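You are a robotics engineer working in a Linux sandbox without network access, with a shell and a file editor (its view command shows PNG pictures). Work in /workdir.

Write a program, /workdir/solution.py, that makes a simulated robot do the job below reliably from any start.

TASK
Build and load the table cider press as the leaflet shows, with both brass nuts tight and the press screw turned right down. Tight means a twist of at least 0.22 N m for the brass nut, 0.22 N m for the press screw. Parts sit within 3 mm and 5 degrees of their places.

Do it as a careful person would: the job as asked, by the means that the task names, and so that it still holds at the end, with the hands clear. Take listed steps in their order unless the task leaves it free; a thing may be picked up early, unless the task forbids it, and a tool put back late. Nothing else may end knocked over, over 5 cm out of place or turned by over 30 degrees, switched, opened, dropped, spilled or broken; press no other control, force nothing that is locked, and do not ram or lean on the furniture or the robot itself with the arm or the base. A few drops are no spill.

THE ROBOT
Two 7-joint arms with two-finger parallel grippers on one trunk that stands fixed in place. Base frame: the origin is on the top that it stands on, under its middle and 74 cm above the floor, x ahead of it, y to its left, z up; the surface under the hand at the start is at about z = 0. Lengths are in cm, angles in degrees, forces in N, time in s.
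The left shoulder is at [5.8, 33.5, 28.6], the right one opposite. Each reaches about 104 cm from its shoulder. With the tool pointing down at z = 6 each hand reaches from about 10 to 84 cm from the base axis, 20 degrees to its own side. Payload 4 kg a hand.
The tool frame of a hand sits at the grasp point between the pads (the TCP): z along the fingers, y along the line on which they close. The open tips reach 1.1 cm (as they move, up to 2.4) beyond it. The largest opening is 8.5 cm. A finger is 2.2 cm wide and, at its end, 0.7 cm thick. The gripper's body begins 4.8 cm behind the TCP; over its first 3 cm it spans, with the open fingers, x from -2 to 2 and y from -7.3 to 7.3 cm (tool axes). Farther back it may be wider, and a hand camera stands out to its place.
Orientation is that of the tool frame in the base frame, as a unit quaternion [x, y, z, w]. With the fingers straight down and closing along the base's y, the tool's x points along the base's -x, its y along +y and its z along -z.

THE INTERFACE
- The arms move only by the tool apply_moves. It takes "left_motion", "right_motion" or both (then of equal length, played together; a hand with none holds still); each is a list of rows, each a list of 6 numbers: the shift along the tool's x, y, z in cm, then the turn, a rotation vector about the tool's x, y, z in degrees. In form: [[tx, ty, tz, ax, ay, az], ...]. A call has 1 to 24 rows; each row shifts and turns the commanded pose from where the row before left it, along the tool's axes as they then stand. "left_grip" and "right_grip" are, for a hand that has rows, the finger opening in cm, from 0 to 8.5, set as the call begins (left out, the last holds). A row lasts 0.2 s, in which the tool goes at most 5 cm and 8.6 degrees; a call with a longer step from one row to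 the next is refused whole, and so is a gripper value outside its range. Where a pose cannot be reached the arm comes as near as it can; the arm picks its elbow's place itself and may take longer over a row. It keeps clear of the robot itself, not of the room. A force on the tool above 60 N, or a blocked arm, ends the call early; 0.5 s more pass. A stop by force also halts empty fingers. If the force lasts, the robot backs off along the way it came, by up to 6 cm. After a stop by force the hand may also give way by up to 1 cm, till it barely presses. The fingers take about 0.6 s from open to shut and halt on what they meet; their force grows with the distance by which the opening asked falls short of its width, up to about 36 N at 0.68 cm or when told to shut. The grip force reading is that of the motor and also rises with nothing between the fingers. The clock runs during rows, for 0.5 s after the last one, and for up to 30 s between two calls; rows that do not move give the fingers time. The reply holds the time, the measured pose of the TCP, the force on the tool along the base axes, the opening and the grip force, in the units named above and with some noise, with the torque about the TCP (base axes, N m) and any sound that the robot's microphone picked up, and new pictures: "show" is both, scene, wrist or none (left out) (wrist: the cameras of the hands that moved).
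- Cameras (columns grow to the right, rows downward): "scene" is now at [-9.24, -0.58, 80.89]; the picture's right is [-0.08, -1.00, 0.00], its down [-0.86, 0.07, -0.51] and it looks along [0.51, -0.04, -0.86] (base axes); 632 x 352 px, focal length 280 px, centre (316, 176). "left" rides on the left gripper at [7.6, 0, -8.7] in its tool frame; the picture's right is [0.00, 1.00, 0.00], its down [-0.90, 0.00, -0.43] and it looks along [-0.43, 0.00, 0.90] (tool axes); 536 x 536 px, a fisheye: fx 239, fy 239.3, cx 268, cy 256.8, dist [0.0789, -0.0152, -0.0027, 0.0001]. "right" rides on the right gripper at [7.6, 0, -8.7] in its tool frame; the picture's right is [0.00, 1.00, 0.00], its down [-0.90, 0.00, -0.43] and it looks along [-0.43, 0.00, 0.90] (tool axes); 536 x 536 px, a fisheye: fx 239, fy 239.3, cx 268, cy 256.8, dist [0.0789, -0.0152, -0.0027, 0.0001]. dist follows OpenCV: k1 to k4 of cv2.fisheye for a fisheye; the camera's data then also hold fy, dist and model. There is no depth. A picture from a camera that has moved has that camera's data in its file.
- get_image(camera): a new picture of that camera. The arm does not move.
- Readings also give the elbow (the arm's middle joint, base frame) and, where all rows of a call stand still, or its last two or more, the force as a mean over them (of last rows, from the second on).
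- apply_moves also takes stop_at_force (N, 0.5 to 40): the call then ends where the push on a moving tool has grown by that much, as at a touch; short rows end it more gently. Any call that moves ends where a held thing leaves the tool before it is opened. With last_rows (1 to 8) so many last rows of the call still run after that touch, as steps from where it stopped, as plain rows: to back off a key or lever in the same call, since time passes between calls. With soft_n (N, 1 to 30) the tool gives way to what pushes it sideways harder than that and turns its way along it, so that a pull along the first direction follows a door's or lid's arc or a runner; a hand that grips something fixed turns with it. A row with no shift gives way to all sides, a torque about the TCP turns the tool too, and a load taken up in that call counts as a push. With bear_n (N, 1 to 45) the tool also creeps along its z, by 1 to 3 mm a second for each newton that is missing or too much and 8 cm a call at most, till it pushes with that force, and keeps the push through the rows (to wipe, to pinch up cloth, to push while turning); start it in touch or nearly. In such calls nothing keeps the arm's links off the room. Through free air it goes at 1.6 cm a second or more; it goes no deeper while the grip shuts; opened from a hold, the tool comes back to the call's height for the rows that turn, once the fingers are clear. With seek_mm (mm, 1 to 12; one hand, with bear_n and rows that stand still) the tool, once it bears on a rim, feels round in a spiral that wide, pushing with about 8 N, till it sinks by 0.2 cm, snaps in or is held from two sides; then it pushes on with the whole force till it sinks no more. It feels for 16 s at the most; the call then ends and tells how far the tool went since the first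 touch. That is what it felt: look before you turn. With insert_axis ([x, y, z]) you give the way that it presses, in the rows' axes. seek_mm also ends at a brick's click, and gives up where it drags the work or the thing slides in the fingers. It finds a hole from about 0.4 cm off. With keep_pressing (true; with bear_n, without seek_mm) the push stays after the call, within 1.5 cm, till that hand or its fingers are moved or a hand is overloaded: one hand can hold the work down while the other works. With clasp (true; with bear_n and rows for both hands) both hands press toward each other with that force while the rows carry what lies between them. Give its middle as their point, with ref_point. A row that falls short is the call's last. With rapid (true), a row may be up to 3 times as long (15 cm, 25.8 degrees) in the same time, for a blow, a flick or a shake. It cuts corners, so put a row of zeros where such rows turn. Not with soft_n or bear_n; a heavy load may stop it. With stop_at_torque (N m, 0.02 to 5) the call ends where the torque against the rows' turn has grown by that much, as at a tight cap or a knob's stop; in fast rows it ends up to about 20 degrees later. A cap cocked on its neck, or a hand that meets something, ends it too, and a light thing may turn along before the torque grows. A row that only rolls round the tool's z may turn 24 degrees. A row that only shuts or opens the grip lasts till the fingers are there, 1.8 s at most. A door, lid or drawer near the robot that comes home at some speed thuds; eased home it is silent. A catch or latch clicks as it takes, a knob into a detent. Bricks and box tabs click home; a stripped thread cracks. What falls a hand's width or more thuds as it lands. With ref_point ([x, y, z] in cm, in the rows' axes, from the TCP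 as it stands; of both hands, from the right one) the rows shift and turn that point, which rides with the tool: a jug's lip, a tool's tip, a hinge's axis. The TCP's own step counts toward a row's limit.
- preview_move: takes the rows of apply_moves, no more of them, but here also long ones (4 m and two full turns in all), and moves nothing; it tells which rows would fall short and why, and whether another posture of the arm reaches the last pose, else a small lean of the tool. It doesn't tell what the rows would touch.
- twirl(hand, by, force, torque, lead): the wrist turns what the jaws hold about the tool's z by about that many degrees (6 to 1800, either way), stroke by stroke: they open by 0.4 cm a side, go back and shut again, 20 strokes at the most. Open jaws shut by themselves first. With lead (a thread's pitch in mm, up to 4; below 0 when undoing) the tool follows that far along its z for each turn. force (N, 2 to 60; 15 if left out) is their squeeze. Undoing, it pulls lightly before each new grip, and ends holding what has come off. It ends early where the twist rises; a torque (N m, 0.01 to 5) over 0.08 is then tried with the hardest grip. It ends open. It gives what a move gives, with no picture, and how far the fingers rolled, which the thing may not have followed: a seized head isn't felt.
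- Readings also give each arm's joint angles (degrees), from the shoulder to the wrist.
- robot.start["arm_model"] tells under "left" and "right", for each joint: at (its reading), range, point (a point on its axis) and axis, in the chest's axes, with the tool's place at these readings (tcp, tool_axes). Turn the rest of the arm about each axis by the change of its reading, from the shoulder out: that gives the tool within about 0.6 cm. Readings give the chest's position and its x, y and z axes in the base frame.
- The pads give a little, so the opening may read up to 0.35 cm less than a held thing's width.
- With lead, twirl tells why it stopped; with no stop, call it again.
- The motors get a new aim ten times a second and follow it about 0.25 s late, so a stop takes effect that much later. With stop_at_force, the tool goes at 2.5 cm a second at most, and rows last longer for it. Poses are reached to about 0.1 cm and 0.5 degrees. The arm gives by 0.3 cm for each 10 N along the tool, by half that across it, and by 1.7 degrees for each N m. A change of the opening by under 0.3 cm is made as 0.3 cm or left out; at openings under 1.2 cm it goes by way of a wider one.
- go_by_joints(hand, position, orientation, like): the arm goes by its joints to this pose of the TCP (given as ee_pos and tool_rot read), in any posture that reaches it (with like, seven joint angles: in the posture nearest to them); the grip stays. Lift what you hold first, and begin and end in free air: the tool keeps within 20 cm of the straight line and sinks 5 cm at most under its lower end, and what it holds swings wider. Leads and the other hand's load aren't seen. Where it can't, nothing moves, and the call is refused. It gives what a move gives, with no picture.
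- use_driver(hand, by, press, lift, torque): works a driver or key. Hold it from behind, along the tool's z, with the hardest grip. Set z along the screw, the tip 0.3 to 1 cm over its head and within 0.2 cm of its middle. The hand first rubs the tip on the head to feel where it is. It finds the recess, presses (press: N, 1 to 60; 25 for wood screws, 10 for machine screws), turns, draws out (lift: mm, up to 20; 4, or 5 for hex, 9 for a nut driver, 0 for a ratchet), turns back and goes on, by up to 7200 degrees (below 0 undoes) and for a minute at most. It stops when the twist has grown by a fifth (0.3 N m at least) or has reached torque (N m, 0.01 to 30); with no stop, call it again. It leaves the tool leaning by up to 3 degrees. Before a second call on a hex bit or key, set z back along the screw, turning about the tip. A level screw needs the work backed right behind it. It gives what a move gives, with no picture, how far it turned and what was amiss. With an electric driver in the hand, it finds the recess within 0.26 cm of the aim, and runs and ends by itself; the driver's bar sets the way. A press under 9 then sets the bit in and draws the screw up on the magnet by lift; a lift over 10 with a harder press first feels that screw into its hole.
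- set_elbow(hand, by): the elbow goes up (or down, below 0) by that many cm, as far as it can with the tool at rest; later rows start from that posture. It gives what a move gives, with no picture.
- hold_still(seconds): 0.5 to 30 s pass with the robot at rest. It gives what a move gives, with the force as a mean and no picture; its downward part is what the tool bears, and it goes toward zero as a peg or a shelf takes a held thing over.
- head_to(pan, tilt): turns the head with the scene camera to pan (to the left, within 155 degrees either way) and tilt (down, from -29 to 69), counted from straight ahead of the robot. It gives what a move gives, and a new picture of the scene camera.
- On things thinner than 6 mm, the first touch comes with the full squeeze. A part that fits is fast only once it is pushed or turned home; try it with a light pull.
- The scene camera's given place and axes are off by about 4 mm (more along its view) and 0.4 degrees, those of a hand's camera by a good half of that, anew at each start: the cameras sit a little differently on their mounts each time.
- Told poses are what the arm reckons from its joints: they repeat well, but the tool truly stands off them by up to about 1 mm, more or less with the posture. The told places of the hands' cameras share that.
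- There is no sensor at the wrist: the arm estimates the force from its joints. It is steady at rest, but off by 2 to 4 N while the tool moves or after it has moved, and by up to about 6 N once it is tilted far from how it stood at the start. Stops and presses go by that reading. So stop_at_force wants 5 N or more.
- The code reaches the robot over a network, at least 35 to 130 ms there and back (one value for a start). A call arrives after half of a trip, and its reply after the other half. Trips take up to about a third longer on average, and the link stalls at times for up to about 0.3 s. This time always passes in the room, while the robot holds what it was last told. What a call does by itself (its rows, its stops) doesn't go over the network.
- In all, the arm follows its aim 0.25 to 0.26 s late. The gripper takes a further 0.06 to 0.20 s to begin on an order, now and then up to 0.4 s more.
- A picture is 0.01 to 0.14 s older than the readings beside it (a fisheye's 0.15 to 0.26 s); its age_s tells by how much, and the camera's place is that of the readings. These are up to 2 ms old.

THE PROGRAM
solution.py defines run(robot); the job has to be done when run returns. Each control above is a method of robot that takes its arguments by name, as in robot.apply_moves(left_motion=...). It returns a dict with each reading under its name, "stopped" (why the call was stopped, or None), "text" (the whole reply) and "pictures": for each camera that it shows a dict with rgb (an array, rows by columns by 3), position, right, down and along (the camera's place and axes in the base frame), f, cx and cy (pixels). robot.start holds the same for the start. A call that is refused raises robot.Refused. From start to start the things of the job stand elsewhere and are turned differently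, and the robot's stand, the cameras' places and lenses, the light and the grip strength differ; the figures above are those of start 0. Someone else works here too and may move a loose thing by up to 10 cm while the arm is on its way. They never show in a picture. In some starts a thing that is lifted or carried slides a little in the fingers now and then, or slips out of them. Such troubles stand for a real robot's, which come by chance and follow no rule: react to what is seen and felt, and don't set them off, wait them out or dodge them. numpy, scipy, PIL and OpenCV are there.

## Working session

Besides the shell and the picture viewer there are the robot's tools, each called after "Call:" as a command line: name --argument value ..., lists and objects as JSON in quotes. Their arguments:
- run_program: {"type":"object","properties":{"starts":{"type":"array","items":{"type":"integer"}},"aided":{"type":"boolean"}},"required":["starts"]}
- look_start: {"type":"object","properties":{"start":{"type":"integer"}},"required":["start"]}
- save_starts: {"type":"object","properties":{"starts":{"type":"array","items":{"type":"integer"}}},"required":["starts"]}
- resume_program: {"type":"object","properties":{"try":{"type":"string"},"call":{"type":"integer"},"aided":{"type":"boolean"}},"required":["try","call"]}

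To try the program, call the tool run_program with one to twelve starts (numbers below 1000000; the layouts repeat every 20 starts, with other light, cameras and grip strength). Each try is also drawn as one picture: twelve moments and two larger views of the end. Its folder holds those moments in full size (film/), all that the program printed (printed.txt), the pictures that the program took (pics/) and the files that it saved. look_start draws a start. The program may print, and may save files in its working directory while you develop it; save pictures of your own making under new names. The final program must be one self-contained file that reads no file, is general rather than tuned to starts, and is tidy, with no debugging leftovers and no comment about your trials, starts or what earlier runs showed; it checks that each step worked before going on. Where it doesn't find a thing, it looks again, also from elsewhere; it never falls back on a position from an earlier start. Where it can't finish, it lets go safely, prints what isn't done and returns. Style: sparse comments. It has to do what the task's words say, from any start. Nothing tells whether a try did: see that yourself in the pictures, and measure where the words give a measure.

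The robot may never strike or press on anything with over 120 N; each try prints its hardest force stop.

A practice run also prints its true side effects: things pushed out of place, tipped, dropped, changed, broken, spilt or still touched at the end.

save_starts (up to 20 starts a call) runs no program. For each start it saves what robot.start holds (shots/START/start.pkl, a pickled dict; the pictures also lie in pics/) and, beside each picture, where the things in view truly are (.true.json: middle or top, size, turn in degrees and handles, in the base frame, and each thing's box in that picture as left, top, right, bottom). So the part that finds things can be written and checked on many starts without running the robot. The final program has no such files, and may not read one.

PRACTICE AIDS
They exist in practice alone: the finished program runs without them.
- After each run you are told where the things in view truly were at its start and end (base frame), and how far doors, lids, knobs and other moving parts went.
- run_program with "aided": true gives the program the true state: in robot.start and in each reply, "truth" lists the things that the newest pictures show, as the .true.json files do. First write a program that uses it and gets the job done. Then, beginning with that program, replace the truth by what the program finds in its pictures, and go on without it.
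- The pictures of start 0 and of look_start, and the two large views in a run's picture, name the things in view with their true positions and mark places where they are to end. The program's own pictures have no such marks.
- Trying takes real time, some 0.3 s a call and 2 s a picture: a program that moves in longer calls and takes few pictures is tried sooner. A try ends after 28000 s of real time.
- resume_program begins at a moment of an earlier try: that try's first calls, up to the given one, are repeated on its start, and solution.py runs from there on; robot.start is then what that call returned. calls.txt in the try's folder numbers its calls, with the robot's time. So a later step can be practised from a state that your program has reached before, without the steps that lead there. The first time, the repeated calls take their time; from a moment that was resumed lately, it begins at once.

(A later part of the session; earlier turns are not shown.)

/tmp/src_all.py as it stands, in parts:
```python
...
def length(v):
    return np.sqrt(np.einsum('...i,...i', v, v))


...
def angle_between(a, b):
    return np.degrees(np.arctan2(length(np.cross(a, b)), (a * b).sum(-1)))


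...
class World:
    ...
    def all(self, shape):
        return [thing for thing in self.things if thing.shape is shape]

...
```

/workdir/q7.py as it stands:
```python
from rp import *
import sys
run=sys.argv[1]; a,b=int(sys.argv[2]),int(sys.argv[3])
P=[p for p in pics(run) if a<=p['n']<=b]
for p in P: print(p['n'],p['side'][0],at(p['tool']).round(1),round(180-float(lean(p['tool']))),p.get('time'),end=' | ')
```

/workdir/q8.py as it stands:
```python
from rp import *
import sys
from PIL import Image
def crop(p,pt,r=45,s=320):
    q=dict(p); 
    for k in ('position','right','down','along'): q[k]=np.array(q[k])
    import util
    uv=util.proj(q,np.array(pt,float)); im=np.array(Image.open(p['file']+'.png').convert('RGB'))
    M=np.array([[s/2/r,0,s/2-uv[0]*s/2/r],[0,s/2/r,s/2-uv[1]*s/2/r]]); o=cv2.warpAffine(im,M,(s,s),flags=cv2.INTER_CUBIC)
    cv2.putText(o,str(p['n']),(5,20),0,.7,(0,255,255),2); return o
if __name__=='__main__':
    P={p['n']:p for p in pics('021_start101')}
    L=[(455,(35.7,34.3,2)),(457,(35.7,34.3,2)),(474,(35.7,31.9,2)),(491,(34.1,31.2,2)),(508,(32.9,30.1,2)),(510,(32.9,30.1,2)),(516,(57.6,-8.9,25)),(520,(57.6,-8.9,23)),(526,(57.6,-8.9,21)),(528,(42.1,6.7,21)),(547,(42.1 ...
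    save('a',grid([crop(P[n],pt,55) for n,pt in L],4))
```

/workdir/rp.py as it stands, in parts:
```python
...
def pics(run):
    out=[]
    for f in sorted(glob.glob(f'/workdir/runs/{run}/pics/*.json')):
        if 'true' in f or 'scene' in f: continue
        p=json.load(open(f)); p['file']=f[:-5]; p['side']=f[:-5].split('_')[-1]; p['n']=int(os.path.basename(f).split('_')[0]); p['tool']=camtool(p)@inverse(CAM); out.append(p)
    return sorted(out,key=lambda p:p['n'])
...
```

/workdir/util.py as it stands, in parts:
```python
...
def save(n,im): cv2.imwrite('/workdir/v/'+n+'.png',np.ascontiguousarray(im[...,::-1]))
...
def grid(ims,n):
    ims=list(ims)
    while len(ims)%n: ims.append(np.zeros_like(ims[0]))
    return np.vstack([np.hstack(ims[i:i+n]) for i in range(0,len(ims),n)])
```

Call:
run_program --starts '[123,124,125,127,128,129,130,131,138,139,146,158]'

```text
start 123: the program ran to its end; ended at 1620 s after 537 calls; force stops 0; side effects: none; picture: runs/028_start123/film.png
truly, at the start (base frame, cm): slotted foot ring middle [57.3, -27.6, 2.3], turned 135.0 degrees; press stave middle [10.4, 8.8, 6.2], turned -40.0 degrees; press stave middle [29.4, 34.7, 6.2], turned 35.0 degrees; press stave middle [13.9, 18.8, 6.2], turned 147.0 degrees; press stave middle [17.2, 17.5, 6.2], turned 100.0 degrees; press stave middle [19.4, 24.8, 6.2], turned 124.0 degrees; press stave middle [33.0, 21.2, 6.2], turned -41.0 degrees; press stave middle [46.8, 19.4, 6.2], turned 11.0 degrees; press stave middle [22.2, 21.7, 6.2], turned -44.0 degrees; press stave middle [9.9, 13.0, 6.2], turned -127.0 degrees; press stave middle [11.8, 21.7, 6.2], turned -55.0 degrees; top hoop middle [79.2, -26.1, 2.2], turned 135.0 degrees; apple pulp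 bag middle [68.5, -13.3, 5.2], turned 135.0 degrees; pressing plate middle [71.2, -43.4, 3.2], turned 57.0 degrees; cross beam middle [54.8, 3.9, 2.2], turned 135.0 degrees; washer middle [25.1, 33.6, 2.2], turned 135.0 degrees
truly, at the end (base frame, cm): slotted foot ring middle [42.8, -8.2, 4.7], turned 171.0 degrees; press stave middle [36.3, -7.2, 8.6], turned -9.0 degrees; press stave middle [48.7, -5.3, 8.6], turned 27.0 degrees; press stave middle [43.8, -14.8, 8.6], turned 99.0 degrees; press stave middle [45.7, -2.4, 8.6], turned 63.0 degrees; press stave middle [41.7, -1.7, 8.6], turned 99.0 degrees; press stave middle [47.4, -12.9, 8.6], turned -45.0 degrees; press stave middle [36.9, -11.3, 8.6], turned 27.0 degrees; press stave middle [38.1, -3.6, 8.6], turned 135.0 degrees; press stave middle [49.3, -9.2, 8.6], turned 171.0 degrees; press stave middle [39.8, -14.1, 8.6], turned -117.0 degrees; top hoop middle [42.7, -8.2, 13.0], turned 165.0 degrees; apple pulp bag middle [42.7, -8.0, 8.1], turned 146.0 degrees; pressing plate middle [42.7, -8.3, 12.1], turned 106.0 degrees; cross beam middle [42.7, -8.3, 17.8], turned 135.0 degrees; washer middle [50.5, -16.0, 19.0], turned 80.0 degrees
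Trying again: the pressing plate slipped out

start 124: the program ran to its end; ended at 1770 s after 587 calls; force stops 0; side effects: none; picture: runs/028_start124/film.png
truly, at the start (base frame, cm): slotted foot ring middle [57.3, -27.6, 2.3], turned 135.0 degrees; press stave middle [37.2, 24.2, 6.2], turned -136.0 degrees; press stave middle [7.8, 11.2, 6.2], turned 174.0 degrees; press stave middle [14.4, 7.3, 6.2], turned -150.0 degrees; press stave middle [25.9, 21.2, 6.2], turned 3.0 degrees; press stave middle [16.8, 15.0, 6.2], turned -36.0 degrees; press stave middle [15.2, -6.3, 0.5], turned -47.0 degrees; press stave middle [31.1, 34.2, 6.2], turned -133.0 degrees; press stave middle [17.0, 9.9, 6.2], turned -135.0 degrees; press stave middle [12.9, 22.1, 6.2], turned 24.0 degrees; press stave middle [9.8, 17.1, 6.2], turned -135.0 degrees; top hoop middle [82.3, -28.3, 2.2], turned 134.0 degrees; apple pulp bag middle [69.2, -12.1, 5.2], turned -40.0 degrees; pressing plate middle [71.3, -47.6, 3.0], turned 13.0 degrees; cross beam middle [54.8, 3.9, 2.2], turned 135.0 degrees; washer middle [25.1, 33.6, 2.2], turned 135.0 degrees
truly, at the end (base frame, cm): slotted foot ring middle [42.8, -8.2, 4.7], turned 171.0 degrees; press stave middle [36.9, -11.2, 8.6], turned -153.0 degrees; press stave middle [48.7, -5.3, 8.6], turned -153.0 degrees; press stave middle [39.8, -14.1, 8.6], turned -117.0 degrees; press stave middle [47.4, -12.9, 8.6], turned -45.0 degrees; press stave middle [41.8, -1.7, 8.6], turned -81.0 degrees; press stave middle [36.3, -7.2, 8.6], turned 171.0 degrees; press stave middle [38.2, -3.5, 8.6], turned 135.0 degrees; press stave middle [43.8, -14.8, 8.6], turned -81.0 degrees; press stave middle [49.3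, -9.3, 8.6], turned 171.0 degrees; top hoop middle [42.8, -8.1, 13.0], turned 164.0 degrees; apple pulp bag middle [42.7, -8.2, 8.1], turned -9.0 degrees; pressing plate middle [42.7, -8.2, 12.1], turned 54.0 degrees; cross beam middle [42.8, -8.2, 17.8], turned 135.0 degrees; washer middle [50.5, -16.0, 19.0], turned 81.0 degrees; washer middle [35.0, -0.4, 19.0], turned 106.0 degrees
Trying again: the stave slipped out
Trying again: the pressing plate slipped out
Trying again: the brass nut is hard to get at
Trying again: no room for the fingers at the brass nut
Trying again: no room for the fingers at the brass nut

start 125: the program ran to its end; ended at 1630 s after 536 calls; force stops 0; side effects: none; picture: runs/028_start125/film.png
truly, at the start (base frame, cm): slotted foot ring middle [53.2, -30.8, 2.3], turned -127.0 degrees; press stave middle [25.5, -2.5, 6.2], turned -42.0 degrees; press stave middle [33.7, 5.9, 6.2], turned -46.0 degrees; press stave middle [11.9, 10.6, 6.2], turned 35.0 degrees; press stave middle [13.5, 18.6, 6.2], turned 130.0 degrees; press stave middle [27.3, 26.3, 6.2], turned -115.0 degrees; press stave middle [21.7, -0.8, 6.2], turned 64.0 degrees; press stave middle [8.1, -0.8, 1.5], turned -50.0 degrees; press stave middle [4.7, 17.0, 6.2], turned 26.0 degrees; press stave middle [17.3, 15.8, 6.2], turned 126.0 degrees; press stave middle [34.1, 26.9, 6.2], turned 84.0 degrees; top hoop middle [79.2, -26.2, 2.2], turned 135.0 degrees; apple pulp bag middle [68.4, -13.3, 5.2], turned 135.0 degrees; pressing plate middle [69.2, -44.5, 3.2], turned 112.0 degrees; cross beam middle [52.5, 7.4, 2.2], turned 127.0 degrees; washer middle [25.1, 33.6, 2.2], turned 135.0 degrees
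truly, at the end (base frame, cm): slotted foot ring middle [42.8, -8.1, 4.7], turned -117.0 degrees; press stave middle [38.1, -3.5, 8.6], turned -45.0 degrees; press stave middle [39.8, -14.1, 8.6], turned -117.0 degrees; press stave middle [43.9, -14.7, 8.6], turned 99.0 degrees; press stave middle [47.5, -12.8, 8.6], turned -45.0 degrees; press stave middle [48.7, -5.1, 8.6], turned 28.0 degrees; press stave middle [36.3, -7.2, 8.6], turned 171.0 degrees; press stave middle [36.9, -11.2, 8.6], turned 28.0 degrees; press stave middle [41.7, -1.7, 8.6], turned 99.0 degrees; top hoop middle [42.7, -8.1, 13.0], turned 180.0 degrees; apple pulp bag middle [42.8, -8.2, 8.1], turned 135.0 degrees; pressing plate middle [42.9, -8.2, 12.1], turned 156.0 degrees; cross beam middle [42.7, -8.1, 17.8], turned 135.0 degrees; washer middle [50.5, -16.0, 19.0], turned 82.0 degrees; washer middle [35.0, -0.4, 19.0], turned 97.0 degrees; brass nut middle [35.0, -0.4, 20.1], turned 95.0 degrees

start 127: the program ran to its end; ended at 1763 s after 616 calls; force stops 0; side effects: none; picture: runs/028_start127/film.png
truly, at the start (base frame, cm): slotted foot ring middle [57.3, -27.6, 2.3], turned 135.0 degrees; press stave middle [18.2, 32.0, 6.2], turned -15.0 degrees; press stave middle [28.1, 2.6, 6.2], turned 47.0 degrees; press stave middle [9.1, 14.1, 6.2], turned 54.0 degrees; press stave middle [15.5, 17.6, 6.2], turned -149.0 degrees; press stave middle [22.3, 23.3, 6.2], turned -15.0 degrees; press stave middle [18.2, -11.6, 0.5], turned -29.0 degrees; press stave middle [31.2, 19.3, 6.2], turned 39.0 degrees; press stave middle [20.6, 12.9, 6.2], turned 37.0 degrees; press stave middle [18.3, 25.2, 6.2], turned -140.0 degrees; press stave middle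 [27.7, 26.7, 6.2], turned 110.0 degrees; top hoop middle [86.1, -27.2, 2.0], turned -31.0 degrees; apple pulp bag middle [68.4, -13.3, 5.2], turned 135.0 degrees; pressing plate middle [73.3, -45.7, 3.0], turned -73.0 degrees; cross beam middle [54.8, 3.9, 2.2], turned 135.0 degrees; washer middle [25.1, 33.6, 2.2], turned 135.0 degrees
truly, at the end (base frame, cm): slotted foot ring middle [42.8, -8.3, 4.7], turned 171.0 degrees; press stave middle [39.7, -14.2, 8.6], turned -117.0 degrees; press stave middle [36.9, -11.3, 8.6], turned 27.0 degrees; press stave middle [41.8, -1.8, 8.6], turned 99.0 degrees; press stave middle [36.2, -7.2, 8.6], turned 171.0 degrees; press stave middle [38.1, -3.6, 8.6], turned -45.0 degrees; press stave middle [43.8, -14.8, 8.6], turned 99.0 degrees; press stave middle [49.3, -9.4, 8.6], turned -9.0 degrees; press stave middle [47.4, -13.0, 8.6], turned 134.0 degrees; top hoop middle [42.7, -8.2, 13.0], turned -29.0 degrees; apple pulp bag middle [42.7, -8.2, 8.1], turned 154.0 degrees; pressing plate middle [42.8, -8.1, 12.1], turned -12.0 degrees; cross beam middle [42.8, -8.2, 17.8], turned 135.0 degrees; washer middle [50.5, -16.0, 19.0], turned 98.0 degrees; washer middle [35.0, -0.5, 19.0], turned 114.0 degrees; brass nut middle [35.0, -0.4, 20.1], turned 136.0 degrees
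Trying again: the jaws miss the foot ring
Trying again: the hand falls short of a pose
Trying again: the hand falls short of a pose
Trying again: the hand falls short of a pose
Trying again: the hand falls short of a pose

start 128: the program ran to its end; ended at 1619 s after 488 calls; force stops 0; side effects: none; picture: runs/028_start128/film.png
truly, at the start (base frame, cm): slotted foot ring middle [57.3, -27.6, 2.3], turned 135.0 degrees; press stave middle [21.3, -0.9, 6.2], turned -168.0 degrees; press stave middle [32.3, 4.3, 6.2], turned -9.0 degrees; press stave middle [33.6, 28.5, 6.2], turned 3.0 degrees; press stave middle [16.8, 26.6, 6.2], turned -155.0 degrees; press stave middle [22.7, 23.8, 6.2], turned -25.0 degrees; press stave middle [42.6, 21.6, 6.2], turned 174.0 degrees; press stave middle [28.8, -10.7, 6.2], turned 18.0 degrees; press stave middle [19.3, 11.7, 6.2], turned 0.0 degrees; press stave middle [16.1, 17.4, 6.2], turned -2.0 degrees; press stave middle [14.1, 21.8, 6.2], turned -120.0 degrees; top hoop middle [83.2, -31.2, 2.2], turned -142.0 degrees; apple pulp bag middle [68.7, -14.2, 5.2], turned 108.0 degrees; pressing plate middle [67.5, -41.9, 3.2], turned 157.0 degrees; cross beam middle [58.6, 6.9, 2.2], turned -43.0 degrees; washer middle [25.1, 33.6, 2.2], turned 135.0 degrees
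truly, at the end (base frame, cm): slotted foot ring middle [42.8, -8.2, 4.7], turned 171.0 degrees; press stave middle [38.1, -3.6, 8.6], turned 135.0 degrees; press stave middle [49.3, -9.2, 8.6], turned -9.0 degrees; press stave middle [36.3, -7.2, 8.6], turned -9.0 degrees; press stave middle [39.9, -14.1, 8.6], turned 63.0 degrees; press stave middle [41.8, -1.7, 8.6], turned -81.0 degrees; press stave middle [48.6, -5.2, 8.6], turned -153.0 degrees; press stave middle [36.9, -11.2, 8.6], turned 27.0 degrees; press stave middle [47.5, -12.9, 8.6], turned -45.0 degrees; press stave middle [43.8, -14.8, 8.6], turned -81.0 degrees; press stave middle [45.8, -2.4, 8.6], turned -117.0 degrees; top hoop middle [42.9, -8.2, 13.0], turned -98.0 degrees; apple pulp bag middle [42.8, -8.3, 8.1], turned 108.0 degrees; pressing plate middle [42.9, -8.2, 12.1], turned -158.0 degrees; cross beam middle [42.8, -8.1, 17.8], turned -45.0 degrees; washer middle [50.5, -15.9, 19.0], turned 83.0 degrees

start 129: the program ran to its end; ended at 1807 s after 982 calls; force stops 0; side effects: none; picture: runs/028_start129/film.png
truly, at the start (base frame, cm): slotted foot ring middle [54.4, -34.2, 2.3], turned 46.0 degrees; press stave middle [35.9, -17.8, 6.2], turned 30.0 degrees; press stave middle [25.7, -3.5, 6.2], turned -16.0 degrees; press stave middle [18.1, 27.3, 6.2], turned 58.0 degrees; press stave middle [12.9, 18.7, 6.2], turned -108.0 degrees; press stave middle [34.6, 28.7, 6.2], turned 6.0 degrees; press stave middle [10.3, 2.0, 1.1], turned 45.0 degrees; press stave middle [13.9, 37.8, 0.5], turned -173.0 degrees; press stave middle [25.2, 22.9, 6.2], turned 80.0 degrees; press stave middle [20.7, 12.4, 6.2], turned 94.0 degrees; press stave middle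 [5.2, 16.4, 6.2], turned -138.0 degrees; top hoop middle [84.6, -32.1, 2.2], turned -112.0 degrees; apple pulp bag middle [71.8, -10.8, 5.2], turned 108.0 degrees; pressing plate middle [67.1, -44.5, 3.2], turned 134.0 degrees; cross beam middle [54.8, 3.9, 2.2], turned 135.0 degrees; washer middle [25.1, 33.6, 2.2], turned 135.0 degrees
truly, at the end (base frame, cm): slotted foot ring middle [42.8, -8.0, 4.7], turned 99.0 degrees; press stave middle [48.7, -5.0, 8.6], turned 27.0 degrees; press stave middle [47.5, -12.7, 8.6], turned -44.0 degrees; press stave middle [37.0, -11.1, 8.6], turned 27.0 degrees; press stave middle [39.9, -13.9, 8.6], turned -116.0 degrees; press stave middle [49.4, -9.1, 8.6], turned -9.0 degrees; press stave middle [10.3, 2.0, 1.1], turned 45.0 degrees; press stave middle [43.9, -14.6, 8.6], turned -81.0 degrees; press stave middle [38.1, -3.4, 8.6], turned -44.0 degrees; press stave middle [45.8, -2.2, 8.6], turned 63.0 degrees; press stave middle [36.3, -7.0, 8.6], turned 172.0 degrees; top hoop middle [84.6, -32.1, 2.2], turned -112.0 degrees; apple pulp bag middle [71.8, -10.8, 5.2], turned 108.0 degrees; pressing plate middle [67.1, -44.5, 3.2], turned 134.0 degrees; cross beam middle [54.8, 3.9, 2.2], turned 135.0 degrees; washer middle [25.1, 33.6, 2.2], turned 135.0 degrees
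Trying again: no way to take the stave where it was
Trying again: no way to take the stave where it was
Trying again: no way to take the stave where it was
Trying again: no way to take the stave where it was
Trying again: no way to take the stave where it was
Trying again: no way to take the stave where it was
Trying again: no way to take the stave where it was
Trying again: no way to take the stave where it was
Trying again: no way to take the stave where it was
Trying again: no way to take the stave where it was
Trying again: no way to take the stave where it was
Trying again: no way to take the stave where it was
Trying again: the hand falls short of a pose
Trying again: no way to take the stave where it was
Trying again: no way to take the stave where it was
Trying again: no way to take the stave where it was
Trying again: no way to take the stave where it was
Trying again: no way to take the stave where it was
Stopping: no way to take the stave where it was
Not done: stave, 9 of 10 in place
Not done: top hoop, 0 of 1 in place
Not done: pulp bag, 0 of 1 in place
Not done: pressing plate, 0 of 1 in place
Not done: beam, 0 of 1 in place
Not done: washer, 0 of 2 in place
Not done: brass nut, 0 of 2 in place
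Not done: press screw, 0 of 1 in place

start 130: the program ran to its end; ended at 1620 s after 525 calls; force stops 0; side effects: none; picture: runs/028_start130/film.png
truly, at the start (base frame, cm): slotted foot ring middle [64.4, -20.5, 2.3], turned 135.0 degrees; press stave middle [21.9, 36.8, 6.2], turned 61.0 degrees; press stave middle [17.9, 32.9, 6.2], turned -30.0 degrees; press stave middle [26.2, 23.0, 6.2], turned 0.0 degrees; press stave middle [31.9, 28.4, 6.2], turned 158.0 degrees; press stave middle [19.4, 26.0, 6.2], turned -103.0 degrees; press stave middle [35.0, -12.9, 0.5], turned -150.0 degrees; press stave middle [40.7, 10.6, 6.2], turned 124.0 degrees; press stave middle [29.4, 31.3, 6.2], turned -75.0 degrees; press stave middle [20.4, 20.6, 6.2], turned -135.0 degrees; press stave middle [17.8, 18.1, 6.2], turned -3.0 degrees; top hoop middle [94.5, -23.5, 2.0], turned 77.0 degrees; apple pulp bag middle [75.5, -6.2, 5.2], turned 135.0 degrees; pressing plate middle [75.0, -35.9, 3.2], turned -14.0 degrees; cross beam middle [61.9, 11.0, 2.2], turned 135.0 degrees; washer middle [32.2, 40.7, 2.2], turned 135.0 degrees
truly, at the end (base frame, cm): slotted foot ring middle [49.9, -1.0, 4.7], turned 170.0 degrees; press stave middle [44.0, -4.0, 8.6], turned 26.0 degrees; press stave middle [43.4, 0.2, 8.6], turned 171.0 degrees; press stave middle [54.5, -5.7, 8.6], turned -45.0 degrees; press stave middle [48.9, 5.5, 8.6], turned 98.0 degrees; press stave middle [55.8, 2.0, 8.6], turned -153.0 degrees; press stave middle [52.9, 4.9, 8.6], turned 63.0 degrees; press stave middle [50.9, -7.5, 8.6], turned -82.0 degrees; press stave middle [46.9, -6.8, 8.6], turned -117.0 degrees; press stave middle [45.3, 3.7, 8.6], turned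 135.0 degrees; press stave middle [56.4, -2.0, 8.6], turned -9.0 degrees; top hoop middle [49.8, -1.1, 13.0], turned 101.0 degrees; apple pulp bag middle [49.9, -1.0, 8.1], turned 150.0 degrees; pressing plate middle [49.8, -1.1, 12.1], turned 31.0 degrees; cross beam middle [49.8, -0.9, 17.8], turned 135.0 degrees; washer middle [42.1, 6.8, 19.0], turned 75.0 degrees
Trying again: the beam is not where it was

start 131: the program ran to its end; ended at 1588 s after 501 calls; force stops 0; side effects: none; picture: runs/028_start131/film.png
truly, at the start (base frame, cm): slotted foot ring middle [57.3, -27.6, 2.3], turned 135.0 degrees; press stave middle [30.5, 35.0, 6.2], turned -106.0 degrees; press stave middle [44.3, 21.6, 6.2], turned -38.0 degrees; press stave middle [29.1, 22.2, 6.2], turned -61.0 degrees; press stave middle [18.2, 12.9, 6.2], turned -76.0 degrees; press stave middle [30.0, 29.3, 6.2], turned -147.0 degrees; press stave middle [33.2, 31.4, 6.2], turned -66.0 degrees; press stave middle [18.7, -1.3, 6.2], turned 24.0 degrees; press stave middle [13.1, 20.1, 6.2], turned 4.0 degrees; press stave middle [13.4, 13.5, 6.2], turned -135.0 degrees; press stave middle [5.9, 17.3, 6.2], turned 26.0 degrees; top hoop middle [79.2, -26.1, 2.2], turned 135.0 degrees; apple pulp bag middle [68.5, -13.3, 5.2], turned 135.0 degrees; pressing plate middle [73.5, -44.6, 3.1], turned -31.0 degrees; cross beam middle [56.2, 8.9, 2.2], turned -38.0 degrees; washer middle [25.1, 33.6, 2.2], turned 135.0 degrees
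truly, at the end (base frame, cm): slotted foot ring middle [42.8, -8.1, 4.7], turned 171.0 degrees; press stave middle [37.0, -11.2, 8.6], turned -153.0 degrees; press stave middle [41.8, -1.6, 8.6], turned -81.0 degrees; press stave middle [47.5, -12.8, 8.6], turned -45.0 degrees; press stave middle [39.9, -14.0, 8.6], turned -117.0 degrees; press stave middle [48.7, -5.2, 8.6], turned -153.0 degrees; press stave middle [45.8, -2.2, 8.6], turned -117.0 degrees; press stave middle [38.2, -3.5, 8.6], turned -45.0 degrees; press stave middle [43.9, -14.6, 8.6], turned -80.0 degrees; press stave middle [49.4, -9.1, 8.6], turned 173.0 degrees; press stave middle [36.3, -7.1, 8.6], turned -9.0 degrees; top hoop middle [42.7, -8.2, 13.0], turned -74.0 degrees; apple pulp bag middle [42.8, -8.2, 8.1], turned 150.0 degrees; pressing plate middle [42.7, -8.2, 12.1], turned 29.0 degrees; cross beam middle [42.8, -8.2, 17.8], turned -45.0 degrees; washer middle [50.6, -15.9, 19.0], turned 80.0 degrees

start 138: the program ran to its end; ended at 1716 s after 577 calls; force stops 0; side effects: none; picture: runs/028_start138/film.png
truly, at the start (base frame, cm): slotted foot ring middle [60.8, -24.0, 2.3], turned 135.0 degrees; press stave middle [14.2, 26.1, 1.7], turned -33.0 degrees; press stave middle [36.8, 34.8, 6.2], turned 13.0 degrees; press stave middle [33.6, 25.8, 6.2], turned 141.0 degrees; press stave middle [29.1, 24.2, 6.2], turned 26.0 degrees; press stave middle [18.8, 21.1, 6.2], turned -144.0 degrees; press stave middle [34.4, 21.4, 6.2], turned -38.0 degrees; press stave middle [50.3, 21.8, 6.2], turned -65.0 degrees; press stave middle [20.5, 13.4, 6.2], turned -135.0 degrees; press stave middle [20.9, 17.3, 6.2], turned 89.0 degrees; press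 stave middle [12.7, 16.1, 6.2], turned 27.0 degrees; top hoop middle [86.3, -26.9, 2.2], turned 14.0 degrees; apple pulp bag middle [75.2, -10.3, 5.2], turned -42.0 degrees; pressing plate middle [73.1, -42.6, 3.2], turned -132.0 degrees; cross beam middle [58.3, 7.4, 2.2], turned 135.0 degrees; washer middle [28.6, 37.1, 2.2], turned 135.0 degrees
truly, at the end (base frame, cm): slotted foot ring middle [46.3, -4.5, 4.7], turned 170.0 degrees; press stave middle [43.2, -10.3, 8.6], turned 62.0 degrees; press stave middle [52.8, -5.6, 8.6], turned -10.0 degrees; press stave middle [45.3, 2.0, 8.6], turned 98.0 degrees; press stave middle [52.2, -1.6, 8.6], turned 26.0 degrees; press stave middle [50.9, -9.2, 8.6], turned -46.0 degrees; press stave middle [47.3, -11.1, 8.6], turned -81.0 degrees; press stave middle [40.3, -7.4, 8.6], turned -154.0 degrees; press stave middle [41.6, 0.2, 8.6], turned -45.0 degrees; press stave middle [39.8, -3.4, 8.6], turned -9.0 degrees; top hoop middle [46.3, -4.6, 13.0], turned 29.0 degrees; apple pulp bag middle [46.3, -4.6, 8.1], turned -27.0 degrees; pressing plate middle [46.3, -4.6, 12.1], turned -88.0 degrees; cross beam middle [46.3, -4.5, 17.8], turned 135.0 degrees; washer middle [38.5, 3.2, 19.0], turned 120.0 degrees; washer middle [54.1, -12.5, 19.0], turned 100.0 degrees
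Trying again: the stave is hard to get at
Trying again: the press screw is not where it was

start 139: the program ran to its end; ended at 1835 s after 858 calls; force stops 0; side effects: none; picture: runs/028_start139/film.png
truly, at the start (base frame, cm): slotted foot ring middle [64.4, -20.5, 2.3], turned 135.0 degrees; press stave middle [13.5, 7.3, 0.5], turned 50.0 degrees; press stave middle [27.2, -5.4, 0.5], turned 3.0 degrees; press stave middle [22.8, 24.3, 6.2], turned 74.0 degrees; press stave middle [17.4, 19.1, 6.2], turned 24.0 degrees; press stave middle [31.6, 27.4, 6.2], turned -124.0 degrees; press stave middle [29.5, 17.3, 6.2], turned -165.0 degrees; press stave middle [29.1, 8.4, 6.2], turned -148.0 degrees; press stave middle [27.1, 31.1, 6.2], turned 172.0 degrees; press stave middle [19.3, 29.2, 6.2], turned -74.0 degrees; press stave middle [34.2, 35.2, 6.2], turned 136.0 degrees; top hoop middle [91.8, -24.6, 2.2], turned -11.0 degrees; apple pulp bag middle [75.5, -6.2, 5.2], turned 135.0 degrees; pressing plate middle [72.7, -35.8, 3.2], turned -35.0 degrees; cross beam middle [55.4, 20.5, 2.2], turned 121.0 degrees; washer middle [32.2, 40.7, 2.2], turned 135.0 degrees
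truly, at the end (base frame, cm): slotted foot ring middle [49.8, -1.1, 4.7], turned 136.0 degrees; press stave middle [52.7, 4.9, 8.6], turned 64.0 degrees; press stave middle [60.4, 3.8, 3.8], turned 135.0 degrees; press stave middle [54.5, -5.7, 8.6], turned 135.0 degrees; press stave middle [43.3, 0.0, 8.6], turned -8.0 degrees; press stave middle [55.7, 2.0, 8.6], turned -153.0 degrees; press stave middle [45.1, 3.6, 8.6], turned 135.0 degrees; press stave middle [44.0, -4.1, 8.6], turned -153.0 degrees; press stave middle [56.4, -2.0, 8.6], turned 172.0 degrees; press stave middle [46.9, -6.9, 8.6], turned -117.0 degrees; press stave middle [48.7, 5.5, 8.6], turned 99.0 degrees; top hoop middle [91.8, -24.6, 2.2], turned -11.0 degrees; apple pulp bag middle [75.5, -6.2, 5.2], turned 135.0 degrees; pressing plate middle [72.7, -35.8, 3.2], turned -35.0 degrees; cross beam middle [55.4, 20.5, 2.2], turned 121.0 degrees; washer middle [32.2, 40.7, 2.2], turned 135.0 degrees
Trying again: the foot ring slipped out
Trying again: the stave is not in its place
Trying again: the stave slipped out
Trying again: no way to take the stave where it was
Trying again: no way to take the stave where it was
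Trying again: no way to take the stave where it was
Trying again: no way to take the stave where it was
Trying again: no way to take the stave where it was
Trying again: no way to take the stave where it was
Trying again: no way to take the stave where it was
Trying again: no way to take the stave where it was
Trying again: no way to take the stave where it was
Trying again: no way to take the stave where it was
Trying again: no way to take the stave where it was
Trying again: no way to take the stave where it was
Stopping: no way to take the stave where it was
Not done: stave, 9 of 10 in place
Not done: top hoop, 0 of 1 in place
Not done: pulp bag, 0 of 1 in place
Not done: pressing plate, 0 of 1 in place
Not done: beam, 0 of 1 in place
Not done: washer, 0 of 2 in place
Not done: brass nut, 0 of 2 in place
Not done: press screw, 0 of 1 in place

start 146: the program ran to its end; ended at 2192 s after 806 calls; force stops 0; side effects: none; picture: runs/028_start146/film.png
truly, at the start (base frame, cm): slotted foot ring middle [57.3, -27.6, 2.3], turned 135.0 degrees; press stave middle [27.2, 7.1, 6.2], turned 163.0 degrees; press stave middle [19.7, 1.5, 6.2], turned -70.0 degrees; press stave middle [14.4, 19.0, 6.2], turned 90.0 degrees; press stave middle [12.6, 23.2, 6.2], turned 31.0 degrees; press stave middle [7.0, 14.6, 6.2], turned 33.0 degrees; press stave middle [43.8, 20.3, 6.2], turned 110.0 degrees; press stave middle [25.5, -1.2, 6.2], turned 98.0 degrees; press stave middle [19.0, 14.6, 6.2], turned 6.0 degrees; press stave middle [17.0, 26.9, 6.2], turned 4.0 degrees; press stave middle [32.2, 29.1, 6.2], turned -99.0 degrees; top hoop middle [79.2, -26.2, 2.2], turned 135.0 degrees; apple pulp bag middle [68.4, -13.3, 5.2], turned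 135.0 degrees; pressing plate middle [66.4, -46.5, 3.2], turned -105.0 degrees; cross beam middle [54.8, 3.9, 2.2], turned 135.0 degrees; washer middle [25.1, 33.6, 2.2], turned 135.0 degrees
truly, at the end (base frame, cm): slotted foot ring middle [42.8, -8.2, 4.7], turned 171.0 degrees; press stave middle [47.4, -12.8, 8.6], turned 135.0 degrees; press stave middle [39.8, -14.1, 8.6], turned -117.0 degrees; press stave middle [43.8, -14.7, 8.6], turned 99.0 degrees; press stave middle [36.2, -7.2, 8.6], turned -9.0 degrees; press stave middle [45.7, -2.3, 8.6], turned 63.0 degrees; press stave middle [41.7, -1.6, 8.6], turned 99.0 degrees; press stave middle [48.6, -5.1, 8.6], turned 27.0 degrees; press stave middle [38.1, -3.5, 8.6], turned -45.0 degrees; press stave middle [49.3, -9.1, 8.6], turned 171.0 degrees; press stave middle [36.9, -11.2, 8.6], turned -153.0 degrees; top hoop middle [42.8, -8.1, 13.0], turned 151.0 degrees; apple pulp bag middle [42.6, -8.1, 8.1], turned 150.0 degrees; pressing plate middle [42.7, -8.2, 12.1], turned -60.0 degrees; cross beam middle [42.8, -8.2, 17.8], turned 135.0 degrees; washer middle [50.5, -16.0, 19.0], turned 68.0 degrees
Trying again: the stave is not where it was
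Trying again: the stave is not where it was
Trying again: the stave is not where it was
Trying again: the stave is not where it was
Trying again: the stave is not where it was
Trying again: the hand falls short of a pose
Trying again: the stave is not where it was
Trying again: no way to take the stave where it was
Trying again: the stave is not where it was
Trying again: the stave is not where it was
Trying again: the stave is not where it was
Trying again: the stave is not where it was
Trying again: the stave is not where it was
Trying again: the pressing plate slipped out
Trying again: the press screw slipped out
Trying again: the press screw is not in its place

start 158: the program ran to its end; ended at 2176 s after 805 calls; force stops 0; side effects: none; picture: runs/028_start158/film.png
truly, at the start (base frame, cm): slotted foot ring middle [60.8, -24.0, 2.3], turned 135.0 degrees; press stave middle [14.1, 26.1, 1.7], turned -33.0 degrees; press stave middle [36.8, 34.8, 6.2], turned 13.0 degrees; press stave middle [33.6, 25.8, 6.2], turned 141.0 degrees; press stave middle [29.1, 24.2, 6.2], turned 26.0 degrees; press stave middle [18.8, 21.1, 6.2], turned -144.0 degrees; press stave middle [34.4, 21.4, 6.2], turned -38.0 degrees; press stave middle [50.3, 21.9, 6.2], turned -65.0 degrees; press stave middle [20.5, 13.4, 6.2], turned -135.0 degrees; press stave middle [20.9, 17.3, 6.2], turned 89.0 degrees; press stave middle [12.7, 16.1, 6.2], turned 27.0 degrees; top hoop middle [86.3, -26.9, 2.2], turned 14.0 degrees; apple pulp bag middle [75.2, -10.2, 5.2], turned -41.0 degrees; pressing plate middle [73.1, -42.5, 3.2], turned -132.0 degrees; cross beam middle [58.3, 7.4, 2.2], turned 135.0 degrees; washer middle [28.6, 37.1, 2.2], turned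 135.0 degrees
truly, at the end (base frame, cm): slotted foot ring middle [46.2, -4.5, 4.7], turned 171.0 degrees; press stave middle [43.2, -10.4, 8.6], turned 63.0 degrees; press stave middle [39.6, -3.5, 8.6], turned -10.0 degrees; press stave middle [45.2, 2.0, 8.6], turned 99.0 degrees; press stave middle [52.1, -1.6, 8.6], turned 27.0 degrees; press stave middle [49.2, 1.3, 8.6], turned -117.0 degrees; press stave middle [50.9, -9.2, 8.6], turned -45.0 degrees; press stave middle [47.2, -11.1, 8.6], turned -81.0 degrees; press stave middle [40.3, -7.5, 8.6], turned -153.0 degrees; press stave middle [41.5, 0.1, 8.6], turned -45.0 degrees; press stave middle [52.7, -5.7, 8.6], turned 171.0 degrees; top hoop middle [46.3, -4.6, 13.0], turned 57.0 degrees; apple pulp bag middle [46.3, -4.5, 8.1], turned -28.0 degrees; pressing plate middle [46.3, -4.6, 12.1], turned -84.0 degrees; cross beam middle [46.2, -4.6, 17.8], turned 135.0 degrees; washer middle [38.5, 3.2, 19.0], turned 121.0 degrees
Trying again: the stave is hard to get at
Trying again: the fingers do not get down to the stave
Trying again: the fingers do not get down to the stave
Trying again: the fingers do not get down to the stave
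Trying again: no way to take the stave where it was
Trying again: the stave slipped out
Trying again: no way to take the stave where it was
Trying again: the jaws miss the pulp bag
Trying again: the brass nut slipped out
Trying again: the brass nut lies otherwise than it seemed to
Trying again: the press screw is not in its place
```

```bash
cd /workdir; export OMP_NUM_THREADS=1; (python3 rs.py 028_start129 > /tmp/rs129.txt 2>&1 &) ; (python3 rs.py 028_start139 > /tmp/rs139.txt 2>&1 &); cat > /tmp/a.py <<'E'
import sys; sys.path.insert(0,'/workdir')
from q8 import *
ims=[]
for run,pt in (('028_start129',(10.3,2,1.1)),('028_start139',(60.4,3.8,3.8))):
    P=[p for p in pics(run) if p['n']>(300 if '139' in run else 20)]
    def d(p):
        v=np.array(pt)-p['position']; return length(v)+max(0,float(angle_between(v,np.array(p['along'])))-25)
    P=sorted(P,key=d); out=[]
    for p in P:
        if all(length(np.array(p['position'])-q['position'])>7 for q in out): out.append(p)
    ims+=[crop(p,pt,110,400) for p in out[:4]]
save('a',grid(ims,4))
E
python3 /tmp/a.py; python3 q7.py 028_start139 0 420 | tr '|' '\n' | awk '{$NF="";print}' | paste - - - - | cut -c1-160 | sed -n 5,42p; cat runs/019_start29/printed.txt runs/021_start109/printed.txt
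```

```text
47 r [ 67.2 -20. 29.3] 0 	50 r [ 62.5 -11.8 29.2] 0 	53 r [ 61.3 -29.9 16.8] 0 	55 r [ 70.5 -23.6 9.7] 0 
64 r [ 65.4 -34.9 22.3] 0 	68 r [ 52.9 -18.8 22.2] 0 	70 r [53.3 -9.3 22.3] 0 	73 r [ 65.6 -12.3 22.3] 0 
75 r [ 58.6 -22.6 16.7] 0 	78 r [ 63.5 -27.5 9.7] 0 	85 r [44.7 -5.9 12.2] 0 	88 r [44.9 -6. 9.6] 0 
95 r [45. -6. 12.7] 1 	97 r [22.5 15.7 20.5] 0 	100 r [29.5 17.3 16.5] 0 	107 r [45.1 3.5 25.4] 0 
110 r [45.1 3.5 17.3] 0 	117 r [45.2 3.3 18.8] 0 	119 r [20.9 17.7 20.6] 0 	122 r [22.8 24.4 16.5] 0 
130 r [54.5 -5.8 25.4] 0 	133 r [54.5 -5.8 17.1] 0 	140 r [54.5 -5.7 18.8] 0 	145 l [28.3 0.5 17.5] 45 
147 l [26.8 -6.2 7.6] 45 	155 l [53.8 6.9 21.1] 45 	158 l [53.6 7.2 12.9] 45 	165 l [53.5 7.1 12.6] 45 
176 l [53.5 7.2 12.7] 45 	188 l [53.5 7. 15.9] 46 	190 l [61.3 16.5 28.9] 0 	192 l [51.4 6.8 28.9] 0 
194 l [53. 21.7 22.3] 0 	197 l [47.3 12. 22.3] 0 	199 l [65.4 11.3 22.3] 0 	201 l [56. 2.7 22.3] 0 
204 l [35. 12.2 23.7] 0 	206 l [28.9 8.6 16.6] 0 	212 l [41.6 15.8 22.3] 0 	214 l [32. 24. 22.3] 0 
216 l [26.4 11.8 22.3] 0 	218 l [36.2 3.4 22.3] 0 	221 l [34.8 12.3 23.6] 0 	223 l [29. 8.5 16.6] 0 
230 l [43.9 -3.5 25.5] 0 	233 l [43.7 -3.8 17.2] 0 	240 l [43.8 -3.7 18.9] 0 	243 l [34.9 33.5 20.5] 0 
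245 l [31.3 27.5 16.6] 0 	251 l [55.5 2.3 25.4] 0 	254 l [55.5 2.3 17.3] 1 	261 l [55.5 2.3 18.9] 1 
264 l [29.3 30.4 20.6] 0 	266 l [34.1 35.5 16.7] 0 	273 l [48.8 5.7 25.6] 0 	276 l [48.7 5.7 17.3] 0 
282 l [48.7 5.7 18.9] 0 	286 r [19.1 29.2 23.6] 0 	289 r [19.4 29.1 16.9] 0 	295 r [46.8 -6.9 25.5] 1 
298 r [46.9 -7.1 17.3] 1 	302 r [46.9 -7.1 20. ] 0 	306 r [26.1 24.2 20.7] 0 	308 r [27.2 31.1 16.7] 0 
315 r [56.3 -2. 25.7] 0 	318 r [56.4 -2. 17.4] 0 	325 r [56.5 -2.1 18.9] 0 	328 r [20.3 12.4 20.6] 12 
330 r [17.5 18.9 16.7] 12 	336 r [43.5 -0.3 25.5] 12 	339 r [43.2 -0.4 17.1] 12 	346 r [43.2 -0.4 17. ] 12 
352 r [43.3 -0.4 18.7] 12 	354 r [10.8 4.7 17.6] 12 	356 r [10.8 4.9 7.7] 12 	364 r [ 58.5 -21.1 7.2] 12 
367 r [ 58.6 -21. 4.9] 12 	373 r [ 58.5 -21.1 8.8] 12 	376 l [ 51.3 -16.9 15.7] 36 	378 l [ 57.3 -20.1 9. ] 36 
386 l [53.9 7.2 24.6] 55 	389 l [53.9 7.4 16.7] 55 	395 l [53.9 7.5 18.3] 55 	397 l [44.5 7.4 21.3] 0 
399 l [30.7 -1.7 21.4] 0 	401 l [18. 11. 21.3] 0 	403 l [ 9.8 15.2 21.3] 0 	405 l [25.4 29. 21.2] 0 
408 l [38.3 16.4 21.3] 0 	410 l [54.7 30.2 21.3] 0 	412 l [63.7 16.4 21.3] 0 	414 l [68.9 11.2 21.4] 0 
416 l [57.1 2.2 21.3] 0 	418 l [ 44.4 -10.5 21.4] 0 	420 l [73.6 5.6 19.6] 14 	
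Trying again: no room for the fingers at the stave
Trying again: no way to take the stave where it was
Trying again: the jaws miss the brass nut
```

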